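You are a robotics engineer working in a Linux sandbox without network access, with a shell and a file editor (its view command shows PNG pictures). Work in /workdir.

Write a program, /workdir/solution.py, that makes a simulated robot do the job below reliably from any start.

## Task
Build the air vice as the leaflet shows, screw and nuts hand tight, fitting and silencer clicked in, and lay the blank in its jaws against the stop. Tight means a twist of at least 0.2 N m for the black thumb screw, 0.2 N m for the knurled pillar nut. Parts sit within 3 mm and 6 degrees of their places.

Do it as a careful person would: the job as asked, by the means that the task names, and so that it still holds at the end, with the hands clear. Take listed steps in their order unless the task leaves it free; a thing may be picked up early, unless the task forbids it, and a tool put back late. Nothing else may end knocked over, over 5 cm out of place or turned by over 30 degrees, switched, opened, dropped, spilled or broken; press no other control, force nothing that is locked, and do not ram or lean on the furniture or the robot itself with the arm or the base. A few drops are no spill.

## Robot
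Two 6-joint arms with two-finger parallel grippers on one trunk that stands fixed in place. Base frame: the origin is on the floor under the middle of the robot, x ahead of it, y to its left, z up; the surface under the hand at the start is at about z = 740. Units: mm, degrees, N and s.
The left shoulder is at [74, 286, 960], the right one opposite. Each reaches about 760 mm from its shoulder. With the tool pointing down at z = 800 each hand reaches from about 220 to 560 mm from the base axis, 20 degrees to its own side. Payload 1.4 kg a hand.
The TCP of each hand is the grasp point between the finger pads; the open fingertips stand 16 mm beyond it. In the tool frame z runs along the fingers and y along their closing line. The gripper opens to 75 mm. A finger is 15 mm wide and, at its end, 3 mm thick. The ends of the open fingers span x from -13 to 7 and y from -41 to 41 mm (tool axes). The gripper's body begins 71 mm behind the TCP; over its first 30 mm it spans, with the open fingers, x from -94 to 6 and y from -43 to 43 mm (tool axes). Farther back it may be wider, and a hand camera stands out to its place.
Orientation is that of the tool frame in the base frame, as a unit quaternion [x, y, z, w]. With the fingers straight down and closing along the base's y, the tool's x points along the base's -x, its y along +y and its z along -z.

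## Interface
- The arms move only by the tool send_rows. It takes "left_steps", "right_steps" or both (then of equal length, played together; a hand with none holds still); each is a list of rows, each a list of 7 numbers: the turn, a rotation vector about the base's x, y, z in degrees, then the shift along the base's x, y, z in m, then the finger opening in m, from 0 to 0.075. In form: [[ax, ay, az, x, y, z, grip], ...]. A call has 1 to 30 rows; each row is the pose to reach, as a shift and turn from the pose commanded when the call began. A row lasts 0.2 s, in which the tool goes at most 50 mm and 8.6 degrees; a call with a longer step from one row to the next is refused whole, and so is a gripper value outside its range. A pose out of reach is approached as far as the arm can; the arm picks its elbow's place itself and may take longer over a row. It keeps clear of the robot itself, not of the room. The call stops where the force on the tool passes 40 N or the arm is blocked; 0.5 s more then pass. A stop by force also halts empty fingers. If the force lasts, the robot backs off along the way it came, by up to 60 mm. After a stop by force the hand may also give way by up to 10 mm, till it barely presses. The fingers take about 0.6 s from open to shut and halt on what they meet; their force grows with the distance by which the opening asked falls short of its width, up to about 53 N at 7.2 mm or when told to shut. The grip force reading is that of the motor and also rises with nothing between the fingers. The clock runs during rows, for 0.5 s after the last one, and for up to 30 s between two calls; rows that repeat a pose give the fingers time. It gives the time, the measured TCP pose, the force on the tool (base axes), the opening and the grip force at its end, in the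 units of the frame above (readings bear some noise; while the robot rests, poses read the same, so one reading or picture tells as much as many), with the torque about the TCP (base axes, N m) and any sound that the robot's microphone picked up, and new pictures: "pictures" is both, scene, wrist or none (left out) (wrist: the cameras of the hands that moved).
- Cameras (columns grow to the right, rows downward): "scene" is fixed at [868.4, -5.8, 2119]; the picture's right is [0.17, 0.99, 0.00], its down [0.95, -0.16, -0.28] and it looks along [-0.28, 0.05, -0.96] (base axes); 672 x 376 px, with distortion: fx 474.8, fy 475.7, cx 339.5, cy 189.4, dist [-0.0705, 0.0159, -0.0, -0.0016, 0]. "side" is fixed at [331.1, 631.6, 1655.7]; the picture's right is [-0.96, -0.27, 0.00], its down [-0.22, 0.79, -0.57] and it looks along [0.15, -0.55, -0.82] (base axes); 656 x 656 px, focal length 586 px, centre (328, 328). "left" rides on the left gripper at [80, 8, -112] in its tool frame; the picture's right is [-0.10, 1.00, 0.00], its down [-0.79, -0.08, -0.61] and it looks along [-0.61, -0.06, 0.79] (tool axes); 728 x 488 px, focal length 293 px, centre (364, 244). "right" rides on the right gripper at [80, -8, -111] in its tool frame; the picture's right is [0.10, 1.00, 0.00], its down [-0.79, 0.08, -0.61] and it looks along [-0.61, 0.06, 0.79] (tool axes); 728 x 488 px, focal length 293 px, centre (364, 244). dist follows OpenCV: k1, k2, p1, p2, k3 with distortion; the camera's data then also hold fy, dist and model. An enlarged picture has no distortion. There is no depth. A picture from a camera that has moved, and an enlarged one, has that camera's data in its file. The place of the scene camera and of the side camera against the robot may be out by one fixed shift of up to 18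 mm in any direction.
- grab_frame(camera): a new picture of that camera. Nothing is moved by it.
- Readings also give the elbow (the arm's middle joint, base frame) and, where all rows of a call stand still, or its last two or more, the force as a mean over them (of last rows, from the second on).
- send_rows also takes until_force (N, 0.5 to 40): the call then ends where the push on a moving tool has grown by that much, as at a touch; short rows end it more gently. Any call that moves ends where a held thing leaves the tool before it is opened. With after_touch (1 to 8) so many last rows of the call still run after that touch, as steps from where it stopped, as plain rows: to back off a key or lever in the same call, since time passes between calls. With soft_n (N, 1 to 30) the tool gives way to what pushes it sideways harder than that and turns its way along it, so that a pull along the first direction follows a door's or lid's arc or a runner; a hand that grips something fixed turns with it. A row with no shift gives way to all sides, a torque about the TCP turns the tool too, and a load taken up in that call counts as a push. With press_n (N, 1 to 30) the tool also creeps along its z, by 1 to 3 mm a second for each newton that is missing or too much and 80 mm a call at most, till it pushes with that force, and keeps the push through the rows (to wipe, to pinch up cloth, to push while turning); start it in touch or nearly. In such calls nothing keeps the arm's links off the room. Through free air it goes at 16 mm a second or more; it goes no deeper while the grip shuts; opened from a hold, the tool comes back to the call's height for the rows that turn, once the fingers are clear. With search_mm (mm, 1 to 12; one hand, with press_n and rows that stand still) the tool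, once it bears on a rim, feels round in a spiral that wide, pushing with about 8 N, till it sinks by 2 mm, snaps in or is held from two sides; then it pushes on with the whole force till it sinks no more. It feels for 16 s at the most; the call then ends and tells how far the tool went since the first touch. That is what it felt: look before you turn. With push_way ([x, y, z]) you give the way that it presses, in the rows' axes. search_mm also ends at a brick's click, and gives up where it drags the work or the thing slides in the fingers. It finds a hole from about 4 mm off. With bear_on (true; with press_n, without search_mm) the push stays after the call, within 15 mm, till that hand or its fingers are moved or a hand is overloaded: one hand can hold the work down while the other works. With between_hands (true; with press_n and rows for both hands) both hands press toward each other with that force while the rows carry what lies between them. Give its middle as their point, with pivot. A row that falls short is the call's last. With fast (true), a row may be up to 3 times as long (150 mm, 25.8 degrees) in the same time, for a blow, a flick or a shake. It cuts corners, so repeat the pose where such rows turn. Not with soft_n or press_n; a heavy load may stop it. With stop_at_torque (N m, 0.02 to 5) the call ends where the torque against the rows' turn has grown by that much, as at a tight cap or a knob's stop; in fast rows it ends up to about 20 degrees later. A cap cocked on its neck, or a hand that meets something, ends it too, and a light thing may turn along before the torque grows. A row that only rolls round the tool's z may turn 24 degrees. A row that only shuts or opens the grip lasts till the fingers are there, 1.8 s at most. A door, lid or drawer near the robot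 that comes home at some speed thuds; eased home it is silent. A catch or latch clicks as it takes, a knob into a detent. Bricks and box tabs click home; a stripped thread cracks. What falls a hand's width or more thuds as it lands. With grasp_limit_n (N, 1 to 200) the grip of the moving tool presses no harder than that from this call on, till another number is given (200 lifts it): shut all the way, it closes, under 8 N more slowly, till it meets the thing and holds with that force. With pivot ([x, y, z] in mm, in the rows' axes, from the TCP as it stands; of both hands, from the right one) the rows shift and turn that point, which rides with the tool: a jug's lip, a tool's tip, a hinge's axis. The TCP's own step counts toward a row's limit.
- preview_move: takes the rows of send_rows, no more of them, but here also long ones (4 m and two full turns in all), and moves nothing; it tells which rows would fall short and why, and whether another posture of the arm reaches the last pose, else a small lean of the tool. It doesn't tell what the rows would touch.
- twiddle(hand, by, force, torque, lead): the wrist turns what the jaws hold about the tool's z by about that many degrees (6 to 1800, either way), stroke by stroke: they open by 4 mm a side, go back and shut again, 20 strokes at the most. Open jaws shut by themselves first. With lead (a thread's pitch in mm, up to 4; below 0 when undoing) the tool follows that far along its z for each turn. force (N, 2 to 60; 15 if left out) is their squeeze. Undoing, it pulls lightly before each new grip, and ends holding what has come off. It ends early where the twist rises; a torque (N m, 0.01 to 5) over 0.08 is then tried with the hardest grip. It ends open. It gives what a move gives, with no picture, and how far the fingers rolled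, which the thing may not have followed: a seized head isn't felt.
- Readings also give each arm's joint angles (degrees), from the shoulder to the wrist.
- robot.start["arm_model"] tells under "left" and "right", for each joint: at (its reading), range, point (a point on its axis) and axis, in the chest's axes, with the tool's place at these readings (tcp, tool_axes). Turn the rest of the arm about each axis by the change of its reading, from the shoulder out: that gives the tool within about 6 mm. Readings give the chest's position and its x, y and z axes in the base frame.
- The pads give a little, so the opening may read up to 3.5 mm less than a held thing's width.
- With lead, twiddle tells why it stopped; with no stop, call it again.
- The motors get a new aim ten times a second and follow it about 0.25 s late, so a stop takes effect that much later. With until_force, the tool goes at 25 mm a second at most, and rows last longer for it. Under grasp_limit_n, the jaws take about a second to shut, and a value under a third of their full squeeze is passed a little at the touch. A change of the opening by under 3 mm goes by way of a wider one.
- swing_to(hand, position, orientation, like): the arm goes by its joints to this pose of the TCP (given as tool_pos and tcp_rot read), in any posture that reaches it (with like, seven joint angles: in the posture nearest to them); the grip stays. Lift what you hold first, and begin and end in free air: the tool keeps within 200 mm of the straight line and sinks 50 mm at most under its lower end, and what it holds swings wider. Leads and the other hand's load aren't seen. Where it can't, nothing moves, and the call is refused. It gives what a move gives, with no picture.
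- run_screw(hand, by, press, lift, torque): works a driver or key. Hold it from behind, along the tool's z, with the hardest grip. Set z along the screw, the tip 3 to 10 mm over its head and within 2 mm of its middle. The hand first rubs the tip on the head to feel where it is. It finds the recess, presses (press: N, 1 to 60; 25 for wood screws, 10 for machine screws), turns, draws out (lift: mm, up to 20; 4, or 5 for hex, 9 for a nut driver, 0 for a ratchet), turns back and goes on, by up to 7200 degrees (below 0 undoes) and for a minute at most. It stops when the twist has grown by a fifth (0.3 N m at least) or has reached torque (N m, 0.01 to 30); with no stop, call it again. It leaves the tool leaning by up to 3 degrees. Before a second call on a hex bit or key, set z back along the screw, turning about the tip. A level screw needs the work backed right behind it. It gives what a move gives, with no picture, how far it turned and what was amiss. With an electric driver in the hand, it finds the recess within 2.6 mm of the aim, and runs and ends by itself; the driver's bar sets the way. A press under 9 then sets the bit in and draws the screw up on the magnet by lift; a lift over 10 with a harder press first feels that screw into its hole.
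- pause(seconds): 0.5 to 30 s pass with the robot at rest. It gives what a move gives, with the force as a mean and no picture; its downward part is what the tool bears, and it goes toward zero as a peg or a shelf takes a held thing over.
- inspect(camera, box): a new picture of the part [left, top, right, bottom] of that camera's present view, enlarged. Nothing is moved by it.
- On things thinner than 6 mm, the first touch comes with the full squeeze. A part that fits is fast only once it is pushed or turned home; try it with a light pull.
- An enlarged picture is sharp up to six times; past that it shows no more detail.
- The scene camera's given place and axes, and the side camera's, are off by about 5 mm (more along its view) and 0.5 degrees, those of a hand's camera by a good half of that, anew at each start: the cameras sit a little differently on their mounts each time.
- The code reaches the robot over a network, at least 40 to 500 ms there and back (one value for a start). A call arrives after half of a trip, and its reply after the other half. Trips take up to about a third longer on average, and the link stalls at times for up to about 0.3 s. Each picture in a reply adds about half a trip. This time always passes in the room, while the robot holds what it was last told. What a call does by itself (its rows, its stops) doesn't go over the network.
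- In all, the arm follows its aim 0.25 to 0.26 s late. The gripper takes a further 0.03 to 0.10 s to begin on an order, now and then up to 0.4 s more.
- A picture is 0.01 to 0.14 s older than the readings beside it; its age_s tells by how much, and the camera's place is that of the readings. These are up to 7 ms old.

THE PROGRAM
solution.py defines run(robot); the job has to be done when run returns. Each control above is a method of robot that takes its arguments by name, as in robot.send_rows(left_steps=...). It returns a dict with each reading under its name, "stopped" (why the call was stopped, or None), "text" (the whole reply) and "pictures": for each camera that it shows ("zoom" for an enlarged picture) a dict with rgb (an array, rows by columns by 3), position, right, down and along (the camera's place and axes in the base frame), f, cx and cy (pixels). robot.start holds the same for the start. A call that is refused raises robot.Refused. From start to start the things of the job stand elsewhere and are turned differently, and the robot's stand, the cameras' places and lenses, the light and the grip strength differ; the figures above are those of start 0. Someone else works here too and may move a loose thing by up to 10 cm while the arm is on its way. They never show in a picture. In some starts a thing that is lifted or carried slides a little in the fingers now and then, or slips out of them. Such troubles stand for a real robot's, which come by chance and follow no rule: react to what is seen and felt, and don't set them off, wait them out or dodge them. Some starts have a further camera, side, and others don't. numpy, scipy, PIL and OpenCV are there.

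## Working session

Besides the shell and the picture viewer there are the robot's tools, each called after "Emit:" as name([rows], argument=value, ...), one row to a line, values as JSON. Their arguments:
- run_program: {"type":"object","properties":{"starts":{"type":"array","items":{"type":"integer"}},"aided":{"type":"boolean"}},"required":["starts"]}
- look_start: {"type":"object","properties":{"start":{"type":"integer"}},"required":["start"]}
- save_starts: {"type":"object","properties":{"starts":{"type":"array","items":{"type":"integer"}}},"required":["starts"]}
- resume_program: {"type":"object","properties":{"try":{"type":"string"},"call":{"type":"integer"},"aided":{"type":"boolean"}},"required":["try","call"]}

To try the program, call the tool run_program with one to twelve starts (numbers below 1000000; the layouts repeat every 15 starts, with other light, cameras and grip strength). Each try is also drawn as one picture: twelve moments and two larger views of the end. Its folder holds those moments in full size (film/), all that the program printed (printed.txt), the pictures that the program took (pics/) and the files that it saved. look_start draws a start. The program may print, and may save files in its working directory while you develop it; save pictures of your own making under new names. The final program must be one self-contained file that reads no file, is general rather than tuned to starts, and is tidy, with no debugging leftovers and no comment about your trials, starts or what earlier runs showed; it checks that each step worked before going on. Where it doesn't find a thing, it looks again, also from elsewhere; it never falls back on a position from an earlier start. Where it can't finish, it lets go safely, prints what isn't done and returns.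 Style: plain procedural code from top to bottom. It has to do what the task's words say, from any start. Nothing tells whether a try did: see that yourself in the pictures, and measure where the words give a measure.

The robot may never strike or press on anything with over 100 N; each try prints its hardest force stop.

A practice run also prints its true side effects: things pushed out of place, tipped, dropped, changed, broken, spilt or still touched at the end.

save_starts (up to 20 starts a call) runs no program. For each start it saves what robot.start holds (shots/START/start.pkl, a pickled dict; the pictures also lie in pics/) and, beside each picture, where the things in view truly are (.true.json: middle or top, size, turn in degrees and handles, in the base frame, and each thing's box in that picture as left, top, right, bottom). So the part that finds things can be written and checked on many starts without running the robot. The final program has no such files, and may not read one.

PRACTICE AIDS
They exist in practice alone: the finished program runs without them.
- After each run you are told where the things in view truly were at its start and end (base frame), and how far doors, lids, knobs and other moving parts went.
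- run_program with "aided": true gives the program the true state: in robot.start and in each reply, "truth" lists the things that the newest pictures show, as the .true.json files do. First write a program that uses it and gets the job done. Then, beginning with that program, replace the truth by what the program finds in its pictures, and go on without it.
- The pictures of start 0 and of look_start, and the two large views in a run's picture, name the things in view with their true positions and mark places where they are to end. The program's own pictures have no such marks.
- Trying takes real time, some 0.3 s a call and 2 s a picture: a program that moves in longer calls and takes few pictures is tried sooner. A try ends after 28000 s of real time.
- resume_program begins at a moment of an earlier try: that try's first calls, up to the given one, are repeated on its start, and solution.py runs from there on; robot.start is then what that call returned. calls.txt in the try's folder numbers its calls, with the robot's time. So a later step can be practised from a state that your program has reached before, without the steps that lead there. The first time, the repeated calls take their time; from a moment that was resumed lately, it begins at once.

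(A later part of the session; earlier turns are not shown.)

```bash
cd /workdir; cat dev/s6_move.py dev/s4_arm.py
```

```text
# ---------------------------------------------------------------- keeping clear

CELL, MAP_CORNER, MAP_SIZE = 2.0, np.array([-100.0, -1000.0]), (600, 1000)
WALL = 1300


def cells(points):
    index = np.rint((points[..., :2] - MAP_CORNER) / CELL).astype(np.int32)
    return index[..., 0].clip(0, MAP_SIZE[0] - 1), index[..., 1].clip(0, MAP_SIZE[1] - 1)


def footprint(points):
    return paint(np.zeros(MAP_SIZE, np.uint8), np.transpose(cells(points))[:, ::-1], 1)


def height_map(world, without=None):
    """The height of what stands at each place: things, the robot's own beam, and whatever is beside the table."""
    heights = np.full(MAP_SIZE, TABLE, np.float32)
    x, y = (MAP_CORNER[i] + CELL * np.arange(MAP_SIZE[i]) for i in (0, 1))
    low, high = world.table.min(0), world.table.max(0)
    heights[np.ix_(x > low[0] + 60, (y < low[1] - 35) | (y > high[1] + 35))] = WALL
    origin = np.mean([arm.error[:2] for arm in world.arms], axis=0)
    heights[np.ix_(x - origin[0] < 170, np.abs(y - origin[1]) < 425)] = 910
    for thing in world.things:
        model = SHAPES[thing["kind"]]
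        for piece, planes in zip(model["pieces"], model["planes"] @ inv(thing["T"])) if thing is not without else ():
            rows, columns = cells(apply(thing["T"], piece))
            window = np.s_[rows.min():rows.max() + 1, columns.min():columns.max() + 1]
            mask = paint(np.zeros(heights[window].shape, np.uint8), np.c_[columns - columns.min(), rows - rows.min()], 1)
            top = apply(thing["T"], piece)[:, 2].max()
            for a, b, c, d in planes[planes[:, 2] > 0.3]:
                top = np.minimum(top, -(a * x[window[0], None] + b * y[window[1]] + d) / c)
            heights[window] = np.maximum(heights[window], top * mask)
    return heights


def widened(heights, margin):
    size = 2 * int(margin / CELL) + 1
    return cv2.dilate(heights, cv2.getStructuringElement(cv2.MORPH_ELLIPSE if size < 15 else cv2.MORPH_RECT, (size, size)))


def hand_points(narrow, wide):
    """Points of the hand (tool frame) that must stay clear while its opening is between the two."""
    points = []
    for z, x0, thickness in ((16, -6, 2.7), (8, -12, 4), (0, -18, 5.2), (-11, -27, 7), (-22, -37, 12), (-33, -47, 17),
                             (-44, -66, 22), (-54, -97, 29)):
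        across = np.linspace(narrow / 2 + 1, wide / 2 + thickness, int((wide - narrow + 2 * thickness) / 20) + 2)
        points += itertools.product(np.linspace(x0, 6.5, int((6 - x0) / 11) + 2), np.r_[across, -across], [z])
    points += itertools.product((-99, 9), np.linspace(-46, 46, 7), [-68])
    points += itertools.product(range(-81, 0, 18), (-46, 46), [-68])
    points += itertools.product((-99, -45, 9), (-46, 0, 46), [-90])
    ball = unit(np.array(list(itertools.product((-1, 0, 1), repeat=3)), float))
    camera = np.vstack([(87, 0, -118) + ball * (25, 32, 25), (48, 0, -118) + ball[::2] * 18])
    wrist = [drum(radius, z, z - 25, -44)[::2] for radius, z in ((38, -110), (46, -160), (50, -210))]
    return np.vstack([points, camera, *wrist])


def lift_needed(heights, poses, points):
    """How far each pose must be raised for the points to be above the heights."""
    placed = np.float32(points) @ np.float32(poses[..., :3, :3]).swapaxes(-1, -2) + np.float32(poses[..., None, :3, 3])
    return (heights[cells(placed)] - placed[..., 2]).max(-1)


# ---------------------------------------------------------------- moving

class Trouble(Exception):
    """A step did not work out."""


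def take(world, reply):
    """Notes the readings of a reply."""
    for arm in world.arms:
        angles = np.delete(reply[arm.name + "_joint angles"], 2) - (0, 0, 0, 0, 90, 0)
        angles = angles * (-arm.side, 1, 1, 1, -arm.side, -arm.side)
        T, J = tool_pose(arm, angles)
        arm.angles = angles + np.linalg.pinv(J[:3]) @ (reply[arm.name + "_tool_pos"] - T[:3, 3])
        arm.opening = reply[arm.name + "_opening"]
        arm.force, arm.moment = np.array(reply[arm.name + "_force"]), np.array(reply[arm.name + "_moment"])
    for sound in re.findall("snap|click|pop", " ".join(re.findall("heard:.*", reply["text"]))):
        world.clicked = sound != "pop"
    return reply


def strain(arm, angles, wrench):
    """How far each joint's command must lead for the tool to exert a force (N) and torque (N mm)."""
    return tool_pose(arm, angles)[1].T @ wrench / STIFFNESS


def drive(world, arm, commands, grips=None):
    """Sends joint commands, a row each, or several where the step is too long."""
    poses, openings = [arm.sent], [arm.grip]
    for angles, grip in zip(commands, np.broadcast_to(arm.grip if grips is None else grips, len(commands))):
        last = poses[-1]
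        step = pose_twist(tool_pose(arm, angles)[0] @ inv(last), last[:3, 3])
        count = int(max(np.linalg.norm(step[:3]) / 140, np.degrees(np.linalg.norm(step[3:])) / 25)) + 1
        poses += [twist_pose(step * (i + 1) / count, last[:3, 3]) @ last for i in range(count)]
        openings += [float(np.clip(grip, 0, OPEN))] * count
    ends = list(range(len(poses), 1, -30))[::-1]
    for first, end in zip([1] + ends, ends):
        rows = [np.r_[np.degrees(rotvec(T[:3, :3] @ arm.sent[:3, :3].T)), (T - arm.sent)[:3, 3] / 1000, grip / 1000].tolist()
                for T, grip in zip(poses[first:end], openings[first:end])]
        reply = take(world, world.robot.send_rows(**{arm.name + "_steps": rows}, fast=True))
        arm.sent, arm.grip, arm.parked = poses[end - 1], openings[end - 1], False
        if reply["stopped"]:
            arm.sent = tool_pose(arm, arm.angles)[0]
            raise Trouble(reply["stopped"])


def at_rest(arm, angles):
    """The command that holds the arm at these readings with no joint straining against its friction."""
    droop = (-0.07, 1.03, -0.05, 0.48, 0, 0) - sag(angles) * (0, 0.73, 0, 0.42, 0, 0)
    return angles - droop + arm.trim + strain(arm, angles, arm.load)


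def along(arm, path, push=0.0):
    """The commands that take the arm through these readings, each joint led by its friction, pushing down (N)."""
    steps = np.diff(np.vstack([arm.angles, path]), axis=0)
    leads = np.clip(steps * len(path) / 0.1, -1, 1) * FRICTION + steps * DRAG
    return [at_rest(arm, angles) + lead + strain(arm, angles, np.r_[-push * UP, 0, 0, 0]) for angles, lead in zip(path, leads)]


def eased(steps):
    """Shares from 0 to 1, slow at both ends."""
    return 0.5 - 0.5 * np.cos(np.linspace(0, np.pi, int(steps) + 3))


def reaching(arm, poses):
    """The readings for tool poses. Where the arm can't take one, the tool tips outward about its pinch."""
    angles, room = readings_for(arm, np.reshape(poses, (-1, 4, 4)))
    for i in np.flatnonzero(room < 1):
        pinch = apply(poses[i], PAD)
        axis, tips = unit(np.cross(pinch - arm.shoulder, UP)), np.arange(31)
        tipped, rooms = readings_for(arm, np.array([about(rot(axis * tip), pinch) @ poses[i] for tip in np.radians(tips)]))
        angles[i] = tipped[np.argmax(np.minimum(rooms, 1) - 0.3 * tips)]
    return angles


def straight(arm, goal, step):
    """Readings on the straight way from where the tool is to goal, about step mm apart."""
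    start = hand(arm)
    twist = pose_twist(goal @ inv(start), start[:3, 3])
    shares = eased(max(np.linalg.norm(twist[:3]), 150 * np.linalg.norm(twist[3:])) / step)[1:]
    return reaching(arm, [twist_pose(twist * share, start[:3, 3]) @ start for share in shares])


def note_miss(arm, aim):
    """Corrects what is known of the robot's command by how the arm, at rest in free air, has missed its aim."""
    miss = arm.angles - aim
    twist, usual = tool_pose(arm, aim)[1] @ miss, np.repeat([1.5, 0.012], 3)
    twist = np.clip(twist, -7 * usual, 7 * usual) - 0.65 * np.clip(twist, -usual, usual)
    arm.sent = twist_pose(twist, arm.sent[:3, 3]) @ arm.sent
    arm.trim = 0.97 * arm.trim - 0.1 * miss * (np.abs(miss).max() < 1.5)


def glide(world, arm, goal, step=10.0, grip=None):
    """Goes straight to goal, to within a few mm."""
    path = straight(arm, goal, step)
    drive(world, arm, along(arm, [*path, path[-1]]), grip)


def run_in(arm, aim, tip, start):
    """The change of the joints that shifts the tip to `start` and in which every joint takes a fair part."""
    J = lever(tip) @ tool_pose(arm, aim)[1]
    changes = np.array([(-0.7, 0, elbow, 0, 0, -1.5) for elbow in np.arange(0.5, 6, 0.25)])
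    changes[:, [1, 3, 4]] = np.linalg.solve(J[:3, [1, 3, 4]], (start - changes @ J[:3].T).T).T
    least = np.minimum(changes[:, 1:4] / (-1.2, 1.5, -1.5), 1).min(1)
    return changes[np.argmax(15 * least - np.degrees(np.linalg.norm(changes @ J[3:].T, axis=1)))]


def alight(world, arm, goal, way=(), grip=None, free=True, start=10 * UP):
    """Comes down on goal from `start` beside it, after the readings of way.

    All joints ease in together from the same side each time, so that their error repeats. Where
    goal is in free air, that error is trimmed out for the next moves.
    """
    aim = reaching(arm, [goal])[0]
    change = run_in(arm, aim, goal[:3, :3] @ (arm.held["in_hand"][:3, 3] if arm.held else PAD), start)
    top, last = np.clip(aim + change, *LIMITS), way[-1] if len(way) else arm.angles
    commands = along(arm, [*way, *(last + np.outer((0.4, 0.8, 1, 1), top - last))])
    shares = np.r_[np.linspace(1, 0, 6)[1:] ** 2, 0]
    commands += [at_rest(arm, aim + (share + step * DRAG) * (top - aim)) - np.sign(change) * FRICTION
                 for share, step in zip(shares, np.diff(np.r_[1, shares]))] + [at_rest(arm, aim)]
    drive(world, arm, commands, np.where(np.arange(len(commands)) < len(way) // 2, arm.grip, arm.grip if grip is None else grip))
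    if free:
        note_miss(arm, aim)
    trace("alight", (pose_twist(hand(arm) @ inv(goal), apply(goal, PAD)) * DEG).round(1), "J3 %d" % aim[2], free)


def folded(arm, swing):
    """The joint angles of the arm drawn in, and swung outward by so many degrees."""
    return np.array([swing * arm.side, 2, 104, 74, 0, 0.0])


def sweep(first, last):
    """Joint angles from first to last, easing in and out, and how far along each is."""
    share = eased((np.abs(last - first) / (7, 6, 9, 12, 12, 14)).max())
    return first + np.outer(share, last - first), share


def way_to(world, arm, goal, grip=None):
    """Readings that take the tool up, across over everything, and down to just above goal."""
    if arm.parked:
        drive(world, arm, sweep(arm.angles, folded(arm, 15))[0][::2])
    arm.local = np.eye(4)
    start = hand(arm)
    points = hand_points(min(arm.opening, grip or OPEN), max(arm.opening, grip or 0))
    if arm.held:
        points = np.vstack([points, apply(arm.held["in_hand"], SHAPES[arm.held["kind"]]["corners"])])
    heights = height_map(world)
    heights = widened(np.maximum(heights * (heights < WALL), np.float32(TABLE + 35)), 24) + 25
    ends = np.array([start, goal])
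    for _ in range(5):
        first, last = reaching(arm, ends)
        across, share = sweep(first, last)
        lifts = lift_needed(heights, np.array([hand(arm, angles) for angles in across]), points).clip(0, 120)
        if lifts.max() < 2:
            break
        ends[:, 2, 3] += [(lifts * np.minimum(2 - 2 * share, 1)).max(), (lifts * np.minimum(2 * share, 1)).max()]
    rise, fall = ends[:, 2, 3] - (start[2, 3], goal[2, 3])
    up = [shifted(start, UP * z) for z in (4, 10, 20, 35, *range(55, 500, 25)) if z < rise - 5]
    down = [shifted(goal, UP * z) for z in range(12, 500, 25) if z < fall][::-1]
    return [*reaching(arm, up), *across, *reaching(arm, down)]


def travel(world, arm, goal, grip=None):
    alight(world, arm, goal, way_to(world, arm, shifted(goal, UP * 10), grip), grip)


def descend(world, arm, goal, grip=None):
    """Goes straight to just above goal and alights on it."""
    alight(world, arm, goal, straight(arm, shifted(goal, UP * 14), 12), grip, free=False)


def swing_aside(world, arm):
    """Sends the arm to its place beside the shoulder."""
    T = pose(rz(80 * arm.side) @ DOWN, (90, 520 * arm.side, 980))
    take(world, world.robot.swing_to(hand=arm.name, position=T[:3, 3].tolist(),
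                                     orientation=Rotation.from_matrix(T[:3, :3]).as_quat().tolist()))
    arm.sent, arm.parked = T, True


def park(world, arm):
    """Takes the arm out of the way."""
    if not arm.parked:
        drive(world, arm, along(arm, way_to(world, arm, hand(arm, folded(arm, 15)))))
        swing_aside(world, arm)


# ---------------------------------------------------------------- the arms' geometry

LIMITS = np.array([[-125, -60, 20, -85, -80, -115], [125, 112, 165, 85, 80, 115]], float)
FRICTION = np.array([0.45, 1.5, 1.1, 1.05, 0.75, 0.6])  # degrees by which each joint trails its command
DRAG = np.array([0, 0, 0, 0.5, 0.5, 0.5])  # rows by which the wrist's joints lag behind the others
STIFFNESS = np.array([80, 80, 80, 10, 10, 10]) * 1000 * np.radians(1) ** 2  # N mm per square degree
WRIST = np.array([-44.0, 0.0, -166.3])
OFFSET, UPPER_ARM, FOREARM, CROOK, WRIST_LINK = 20.0, 264.0, 252.24, 13.76, 74.0
SPAN, OPEN = 514.0, 75.0
PAD = np.array([0.0, 0.0, 10.0])  # the point of the tool frame that pinches
FLEX = 0.45  # mm that the arm bends, unseen by its motors, for each newton of push


def tool_pose(arm, angles):
    """The tool's pose at these joint angles, and its twist for a degree of each joint."""
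    links = ((0, 0, 0), (OFFSET, 0, 0), (0, 0, UPPER_ARM), ry(-CROOK) @ (0, 0, FOREARM), (0, 0, WRIST_LINK), (0, 0, 0))
    T, axes, points = pose(p=arm.shoulder), [], []
    for link, axis, angle in zip(links, (2, 1, 1, 1, 0, 2), np.radians(angles)):
        T = T @ pose(rot(np.eye(3)[axis] * angle), link)
        axes.append(T[:3, axis])
        points.append(T[:3, 3])
    T = T @ pose(p=-WRIST)
    return T, np.radians(np.vstack([np.cross(axes, T[:3, 3] - points).T, np.transpose(axes)]))


def joint_angles(arm, T):
    """The joint angles for one tool pose or a stack of them, and by how much (mm) the arm is too short."""
    R = T[..., :3, :3]
    x, y, z = np.moveaxis(R @ WRIST + T[..., :3, 3] - arm.shoulder, -1, 0)
    swing = np.arctan2(y, x)
    c, s = np.cos(swing)[..., None], np.sin(swing)[..., None]
    outward, sideways = c * R[..., 0, :] + s * R[..., 1, :], c * R[..., 1, :] - s * R[..., 0, :]
    pitch = np.arctan2(outward[..., 2], R[..., 2, 2]) % (2 * np.pi)
    out, up = np.hypot(x, y) - OFFSET - WRIST_LINK * np.sin(pitch), z - WRIST_LINK * np.cos(pitch)
    span = np.clip(np.hypot(out, up), 20, SPAN)
    elbow = np.arccos((span ** 2 - UPPER_ARM ** 2 - FOREARM ** 2) / (2 * UPPER_ARM * FOREARM))
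    shoulder = np.arctan2(out, up) - np.arctan2(FOREARM * np.sin(elbow), UPPER_ARM + FOREARM * np.cos(elbow))
    elbow = elbow + np.radians(CROOK)
    angles = [swing, shoulder, elbow, pitch - shoulder - elbow, -np.arcsin(np.clip(sideways[..., 2], -1, 1)),
              np.arctan2(sideways[..., 0], sideways[..., 1])]
    return np.degrees(np.stack(angles, -1)), np.hypot(out, up) - SPAN


def make_arm(name, side):
    """An arm. Its error, which the hand camera measures, is a shift, six joint offsets and a sag."""
    return SimpleNamespace(
        name=name, side=side, shoulder=np.array([60.0, 300 * side, 960]), camera=None, local=np.eye(4),
        error=np.r_[np.zeros(9), 0.3], doubt=np.diag(np.square([18, 18, 3, 0.8, 0.8, 0.8, 2.2, 1.8, 2.8, 0.3])),
        angles=None, sent=None, grip=OPEN, opening=OPEN, held=None, load=np.zeros(6), trim=np.zeros(6), parked=False,
        failures=[])


def sag(angles):
    """How much the arm's weight bends each joint, relatively."""
    upper, fore, wrist = np.moveaxis(np.sin(np.radians(np.cumsum(angles[..., 1:4], -1) - (0, CROOK, 0))), -1, 0)
    return np.stack([0 * upper, upper + 0.6 * fore + 0.2 * wrist, 1.5 * fore + 0.45 * wrist, wrist, 0 * upper, 0 * upper], -1)


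def bearing(arm, point):
    """The direction from the arm's shoulder to a point, in degrees."""
    return np.degrees(np.arctan2(*(point - arm.shoulder)[1::-1]))


def stretch(angles):
    """How far the arm is stretched beyond the postures in which its readings can be relied on: 0, or up to 3."""
    return np.maximum(66 - angles[..., 2], 0) / 12


def hand(arm, angles=None):
    """Where the tool truly is at these joint readings, or at the present ones."""
    angles = arm.angles if angles is None else angles
    return arm.local @ shifted(tool_pose(arm, angles + arm.error[3:9] + arm.error[9] * sag(angles))[0], arm.error[:3])


def readings_for(arm, T):
    """The joint readings that put the tool at a pose or a stack of them, and the room left to the arm's limits."""
    T = pose(p=-arm.error[:3]) @ inv(arm.local) @ T
    angles, short = joint_angles(arm, T)
    angles = angles - arm.error[3:9]
    angles = angles - arm.error[9] * sag(angles)
    room = np.minimum(np.minimum(angles - LIMITS[0], LIMITS[1] - angles).min(-1), -short)
    return np.clip(angles, *LIMITS), room
```

```bash
cd /workdir; cat dev/s7_look.py
```

```text
# ---------------------------------------------------------------- looking

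def hand_shapes(arm):
    T, (swing, shoulder, elbow) = hand(arm), arm.angles[:3]
    upper = pose(rz(swing), arm.shoulder + arm.error[:3]) @ pose(ry(shoulder), (OFFSET, 0, 0))
    return [dict(kind="finger", T=T @ pose(p=(0, arm.opening / 2, 0)), grown=1.0),
            dict(kind="thumb", T=T @ pose(p=(0, -arm.opening / 2, 0)), grown=1.0), dict(kind="palm", T=T),
            dict(kind="limb", T=upper), dict(kind="limb", T=upper @ pose(ry(elbow - CROOK), UP * UPPER_ARM))]


def solids(world, *without):
    """Everything that can hide something else."""
    found = list(world.things)
    for arm in world.arms:
        found += hand_shapes(arm) if not arm.parked else []
        if arm.held:
            arm.held["T"] = hand(arm) @ arm.held["in_hand"]
            found.append(arm.held)
    return [solid for solid in found if not any(solid is other for other in without)]


def pixels_in(picture, view, points):
    """Where points show in a camera's whole picture, distortion and all."""
    offsets = project(view, points)[0] - view["c"]
    k1, k2 = picture["dist"][:2] if picture.get("dist") is not None else (0, 0)
    r2 = np.minimum(np.square(offsets / view["f"]).sum(1, keepdims=True), 1.5)
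    return view["c"] + offsets * (1 + k1 * r2 + k2 * r2 ** 2)


def enlarged(world, camera, size, centre, zoom):
    half = size / zoom / 2
    centre = np.clip(centre, half, size - half)
    box = np.rint(np.r_[centre - half, centre + half]).astype(int).tolist()
    return world.robot.inspect(camera=camera, box=box)["pictures"]["zoom"]


def camera_view(world, camera, T, points=None, most=6.0):
    """A new view from a camera at pose T, enlarged to the points if there are any."""
    if points is None:
        picture = world.robot.grab_frame(camera=camera)["pictures"][camera]
    else:
        picture = world.robot.start["pictures"][camera]
        whole = dict(make_view(picture), T=T)
        at = pixels_in(picture, whole, points).clip(0, whole["size"])
        zoom = np.clip((whole["size"] / (np.ptp(at, axis=0) + 1)).min(), 1.2, most)
        picture = enlarged(world, camera, whole["size"], (at.min(0) + at.max(0)) / 2, zoom)
    return dict(make_view(picture), T=T)


def hand_view(world, arm, points=None):
    return camera_view(world, arm.name, hand(arm) @ arm.camera, points, 3.5)


def around(thing, margin):
    """The corners of a box around a thing."""
    corners = apply(thing["T"], SHAPES[thing["kind"]]["corners"])
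    return np.array(list(itertools.product(*zip(corners.min(0) - margin, corners.max(0) + margin))))


def mount_camera(world, arm):
    """Finds how the hand camera sits on the hand, from how it sees the open fingers."""
    view = make_view(world.robot.start["pictures"][arm.name], inv(tool_pose(arm, arm.angles)[0]))
    fingers = [dict(kind=kind, T=pose(p=(0, side * OPEN / 2, 0))) for kind, side in (("finger", 1), ("thumb", -1))]
    result = search(fingers, [view], [], spread(3, 0.3), view["T"][:3, 3], 12, 0)
    arm.camera = inv(result["X"]) @ view["T"] if result["support"] > 0.5 else view["T"]


def vice(world):
    return [world.base] + [thing for thing in world.things if thing.get("home")]


def follow_vice(world):
    """Notes how the vice has slid on the table, from a new view of the scene camera, which it gives."""
    view = camera_view(world, "scene", world.cameras["scene"], around(world.base, 25))
    parts = vice(world)
    result = search(parts, [view], solids(world, *parts), spread((4, 4, 0.01), (0.01, 0.01, 1)), middle(world.base), 4)
    trace("vice", result["support"], result["count"], pose_twist(result["X"], middle(world.base)) * DEG)
    if result["support"] < 0.45 - 20 / (result["count"] + 1):
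        raise Trouble("the vice is not where it was")
    for thing in parts if result["support"] * result["count"] > 120 else ():
        thing["T"] = result["X"] @ thing["T"]
    return view


def take_bearings(world, arm, views):
    """Corrects the arm's error, and the views, by where they show the vice. Tells whether they do."""
    arm.local, before = np.eye(4), hand(arm)
    T, J = hand(arm), tool_pose(arm, arm.angles)[1]
    H = np.c_[np.eye(6, 3), J, J @ sag(arm.angles)]
    noise = spread(0.7, 0.15) * max(stretch(arm.angles), 1) ** 3 + 0.15 ** 2 * np.outer(J[:, 0], J[:, 0])
    prior = H @ arm.doubt @ H.T + 4 * noise
    for view in views:
        view["T"] = T @ arm.camera
    tries = 48 if np.trace(prior[3:, 3:]) > np.radians(1.5) ** 2 else 4
    result = search(vice(world), views, solids(world, *vice(world)), prior, T[:3, 3], tries)
    seen = result["support"] > 0.5 and result["count"] > 60
    if seen:
        twist = pose_twist(inv(result["X"]), T[:3, 3])
        gain = arm.doubt @ H.T @ np.linalg.inv(H @ arm.doubt @ H.T + noise + np.linalg.pinv(result["known"]))
        arm.error = arm.error + gain @ twist
        arm.doubt = 1.03 * (arm.doubt - gain @ H @ arm.doubt)
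    arm.local = (inv(result["X"]) @ T if seen else before) @ inv(hand(arm))
    for view in views:
        view["T"] = hand(arm) @ arm.camera
    trace("bearings", arm.name, result["support"], result["count"], pose_twist(inv(result["X"]), T[:3, 3]) * DEG, arm.error)
    return seen


def find_vice(world, arm, *views):
    """Notes where the vice is and where the hand is against it. Gives the scene camera's view of it."""
    view = follow_vice(world)
    if not take_bearings(world, arm, [hand_view(world, arm), *views]):
        raise Trouble("the %s hand's camera does not find the vice" % arm.name)
    return view


def use(world, arm):
    for other in world.arms:
        if other is not arm:
            park(world, other)


def outlooks(world, arm, centre, distances, spots):
    """Tool poses in free air from which the hand camera has centre at one of the spots of its picture."""
    poses = []
    for turn, tilt, distance, spot in itertools.product(range(-90, 91, 30), (-30, -10, 10, 35), distances, spots):
        R = rz(bearing(arm, centre) + turn) @ ry(-tilt) @ DOWN
        poses.append(pose(R, centre - R @ apply(arm.camera, distance * unit(np.r_[spot, 1]))))
    poses = np.array(poses)
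    clear = lift_needed(widened(height_map(world), 30), poses, hand_points(OPEN, OPEN)) < -35
    return poses[clear & (readings_for(arm, poses)[1] > 8)]


def calibrate(world, arm):
    """Measures the arm's error by looking at the base from the postures that tell most about it."""
    use(world, arm)
    centre, seen = middle(world.base), 0
    poses = outlooks(world, arm, centre, (260, 340, 420), ((0, 0), (-0.4, 0), (0.4, 0), (0, -0.4), (0, 0.4)))
    choices = [(T, np.c_[np.eye(6, 3), tool_pose(arm, angles)[1], np.zeros(6)] / max(stretch(angles), 1) ** 1.5)
               for T, angles in zip(poses, reaching(arm, poses))]
    for _ in range(min(10, len(choices))):
        gains = [np.linalg.det(H @ arm.doubt @ H.T + spread(1, 0.2)) for _, H in choices]
        near = [np.linalg.norm(T[:3, 3] - centre) for T, _ in choices]
        travel(world, arm, choices.pop(np.argmax(gains / np.power(near, 2)) if seen else np.argmin(near))[0])
        seen += take_bearings(world, arm, [hand_view(world, arm, around(world.base, 10 if seen > 2 else 50))])
        if seen == 5:
            return
    raise Trouble("the %s hand's camera does not find the base" % arm.name)


def viewpoints(world, centre):
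    """Takes a hand camera close to a point, from one side and then from another. Yields its arm at each."""
    arm = min(world.arms, key=lambda arm: abs(np.linalg.norm(centre - arm.shoulder) - 450) + 40 * arm.parked)
    use(world, arm)
    poses = outlooks(world, arm, centre, (210, 260, 330, 420), ((0, -0.45), (0, 0)))
    if not len(poses):
        raise Trouble("no hand camera gets near enough")
    eyes = (poses @ arm.camera)[:, :3, 3] - centre
    costs = np.linalg.norm(eyes, axis=1) / 300 - np.minimum(unit(eyes)[:, 2], 0.92)
    for _ in range(2):
        travel(world, arm, poses[costs.argmin()], OPEN)
        yield arm
        costs = costs + 3 * np.maximum(unit(eyes) @ unit(eyes[costs.argmin()]), 0.72)


def identify(views, things, kinds, centre):
    """The thing of those kinds that the views show best near centre, in whatever pose, besides the known things."""
    grid, guesses = np.mgrid[-24:25:1.5, -24:25:1.5, -21:22:3].reshape(3, -1).T + centre, []
    for thing in things:
        if np.linalg.norm(middle(thing) - centre) < SHAPES[thing["kind"]]["radius"] + 40:
            grid = grid[~inside(grid, thing, -1) | (grid[:, 2] == grid[:, 2].max())]
    shifts = [np.rint((project(view, grid)[0] - project(view, centre)[0]) / 4 + 45).clip(0, 90).astype(int) for view in views]
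    for kind in kinds:
        tilts = [resting(kind, ry(tilt)) for tilt in range(0, 181, 15)] if kind in ROUND else rests(kind)
        for rest in tilts:
            for turn in range(0, 360, 360 if kind in ROUND and abs(rest[2, 2]) > 0.99 else 12):
                thing = dict(kind=kind, T=pose(rz(turn)) @ rest)
                scores = -1.0 * (grid[:, 2] < TABLE + middle(thing)[2] - 6)
                thing["T"] = shifted(thing["T"], centre - middle(thing))
                for view, shift in zip(views, shifts):
                    match = edge_scores(view, *visible_edges(view, [thing], [], 6.0, 80)[:2], 2, 45)
                    scores += (0.2 * match + cv2.dilate(match, np.ones((5, 5))))[shift[:, 1], shift[:, 0]]
                guesses.append((scores.max(), dict(thing, T=shifted(thing["T"], grid[scores.argmax()] - centre))))
    found = []
    for score, thing in sorted(guesses, key=lambda guess: -guess[0])[:14]:
        slips = [search([thing], [view], things, spread(2.5, 0.01), middle(thing), 1)["X"] for view in views]
        agreeing = [dict(view, T=inv(X) @ view["T"]) for view, X in zip(views, slips)]
        thing["T"] = fit([thing], agreeing, things, spread(3, 8), middle(thing), 2.5, most=200)["X"] @ thing["T"]
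        fits = [fit([thing], [view], things, spread(1.5, 1), middle(thing), 1.5, most=200) for view in agreeing]
        thing["T"] = shifted(thing["T"], np.mean([pose_twist(X, middle(thing))[:3] for X in slips], axis=0))
        body = apply(thing["T"], SHAPES[thing["kind"]]["corners"])
        clash = max(inside(body, other, -1.5).mean() for other in things)
        found.append(dict(thing, clear=np.mean([f["support"] * min(1, f["count"] / 60) for f in fits]) - 0.5 * clash, doubt=1.5))
    return max(found, key=lambda thing: thing["clear"])


def examine(world, centre, kinds):
    """Looks closely at a place, and adds the thing of those kinds that is there. Tells whether there is one."""
    box = centre + (30 + max(SHAPES[kind]["radius"] for kind in kinds)) * np.vstack([np.eye(3), -np.eye(3)])
    views = [hand_view(world, arm, box) for arm in viewpoints(world, centre)]
    thing = identify(views, world.things, kinds, centre)
    trace("examine", kinds, centre.round(), thing["kind"], thing["clear"], middle(thing).round(), lean(thing["T"]))
    for view in views:
        trace_view("examine", view, [thing], world.things)
    axis, ray = thing["T"][:3, 2], sum(unit(view["T"][:3, 3] - centre) for view in views)
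    if abs(axis[2]) > 0.996:
        thing["T"] = about(turn_onto(axis, UP * np.sign(axis[2])), middle(thing)) @ thing["T"]
    for gap in around(thing, 0)[0, 2] - np.array([TABLE, TABLE + RACK_TOP]):
        thing["T"] = shifted(thing["T"], -ray / ray[2] * gap * (abs(gap) < 6))
    world.things += [thing] if thing["clear"] > 0.58 else []
    return thing["clear"] > 0.58


def missing(world):
    return [kind for kind, number in KINDS.items() if len(of_kind(world.things, kind)) < number]


def seek(world):
    """Examines the odd spots of the view from above while parts are missing."""
    heights = widened(height_map(world), 6).clip(TABLE, TABLE + 60)
    for pixel in odd_spots(world.top, world.things, world.table):
        if set(missing(world)) - {"spacer"}:
            level = heights[cells(on_level(world.top, pixel, TABLE + 25))]
            examine(world, on_level(world.top, pixel, max(level + 5, TABLE + 18)), missing(world))


def overview(world, camera, area, zoom):
    """A view from above on area (x0, x1, y0, y1), joined from enlarged pictures of a fixed camera."""
    picture = world.robot.grab_frame(camera=camera)["pictures"][camera]
    whole = make_view(picture)
    whole["T"] = world.cameras.setdefault(camera, whole["T"])
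    spots = np.array(list(itertools.product(np.arange(*area[:2], 15), np.arange(*area[2:], 15), [TABLE + 10])))
    at = pixels_in(picture, whole, spots)
    at, tile, views = at[(at > 0).all(1) & (at < whole["size"]).all(1)], whole["size"] / zoom * 0.94, [whole]
    for v in np.arange(at[:, 1].min(initial=9999), at[:, 1].max(initial=0), tile[1]):
        row = at[np.abs(at[:, 1] - v - tile[1] / 2) <= tile[1] / 2 + 1, 0]
        for u in np.arange(row.min(), row.max() + 0.1, tile[0]):
            views.append(dict(make_view(enlarged(world, camera, whole["size"], (u, v) + tile / 2, zoom)), T=whole["T"]))
    top = overhead(views, area)
    table_top(top)
    return top


def find_parts(world):
    """Adds the standing parts that the view from above shows and that aren't known yet."""
    for rounds, least in ((False, 0.95), (True, 1.1)):
        find(world.top, world.things, {kind: n for kind, n in KINDS.items() if (kind in ROUND) == rounds}, least, world.ghosts)


def survey(world):
    """Finds the table and the things on it with the scene camera."""
    whole = make_view(world.robot.grab_frame(camera="scene")["pictures"]["scene"])
    world.table = table_top(overhead([whole], (100, 1100, -950, 950), 1.0))
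    low, high = world.table.min(0), world.table.max(0)
    world.area = (low[0] - 25, low[0] + 540, max(low[1], -760), min(high[1], 760))
    world.top = top = overview(world, "scene", world.area, 4)
    find(top, world.things, dict(base=1), 0.6)
    if not world.things:
        raise Trouble("the base is not to be seen")
    world.base = base = world.things[0]
    base["T"] = fit([base], [top], [], spread(20, (0.01, 0.01, 1)), middle(base), 4)["X"] @ base["T"]
    top["T"], world.cameras["scene"] = (shifted(T, UP * (TABLE - base["T"][2, 3])) for T in (top["T"], world.cameras["scene"]))
    base.update(T=pose(rz(heading(base["T"])), (*base["T"][:2, 3], TABLE)), doubt=0)
    find(top, world.things, dict(leaflet=1, rack=1), 0.5)
    find_parts(world)
    trace_view("survey", top, world.things)


def wake(world):
    """Clears the arms from the table, finds the things on it and calibrates the arms."""
    take(world, world.robot.start)
    for arm in world.arms:
        mount_camera(world, arm)
    for arm in world.arms:
        swing_aside(world, arm)
    survey(world)
    left, right = world.arms
    calibrate(world, right)
    left.error[:3], left.doubt[:3, :3] = right.error[:3], right.doubt[:3, :3] + np.eye(3) * 9
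    calibrate(world, left)
    seek(world)
```

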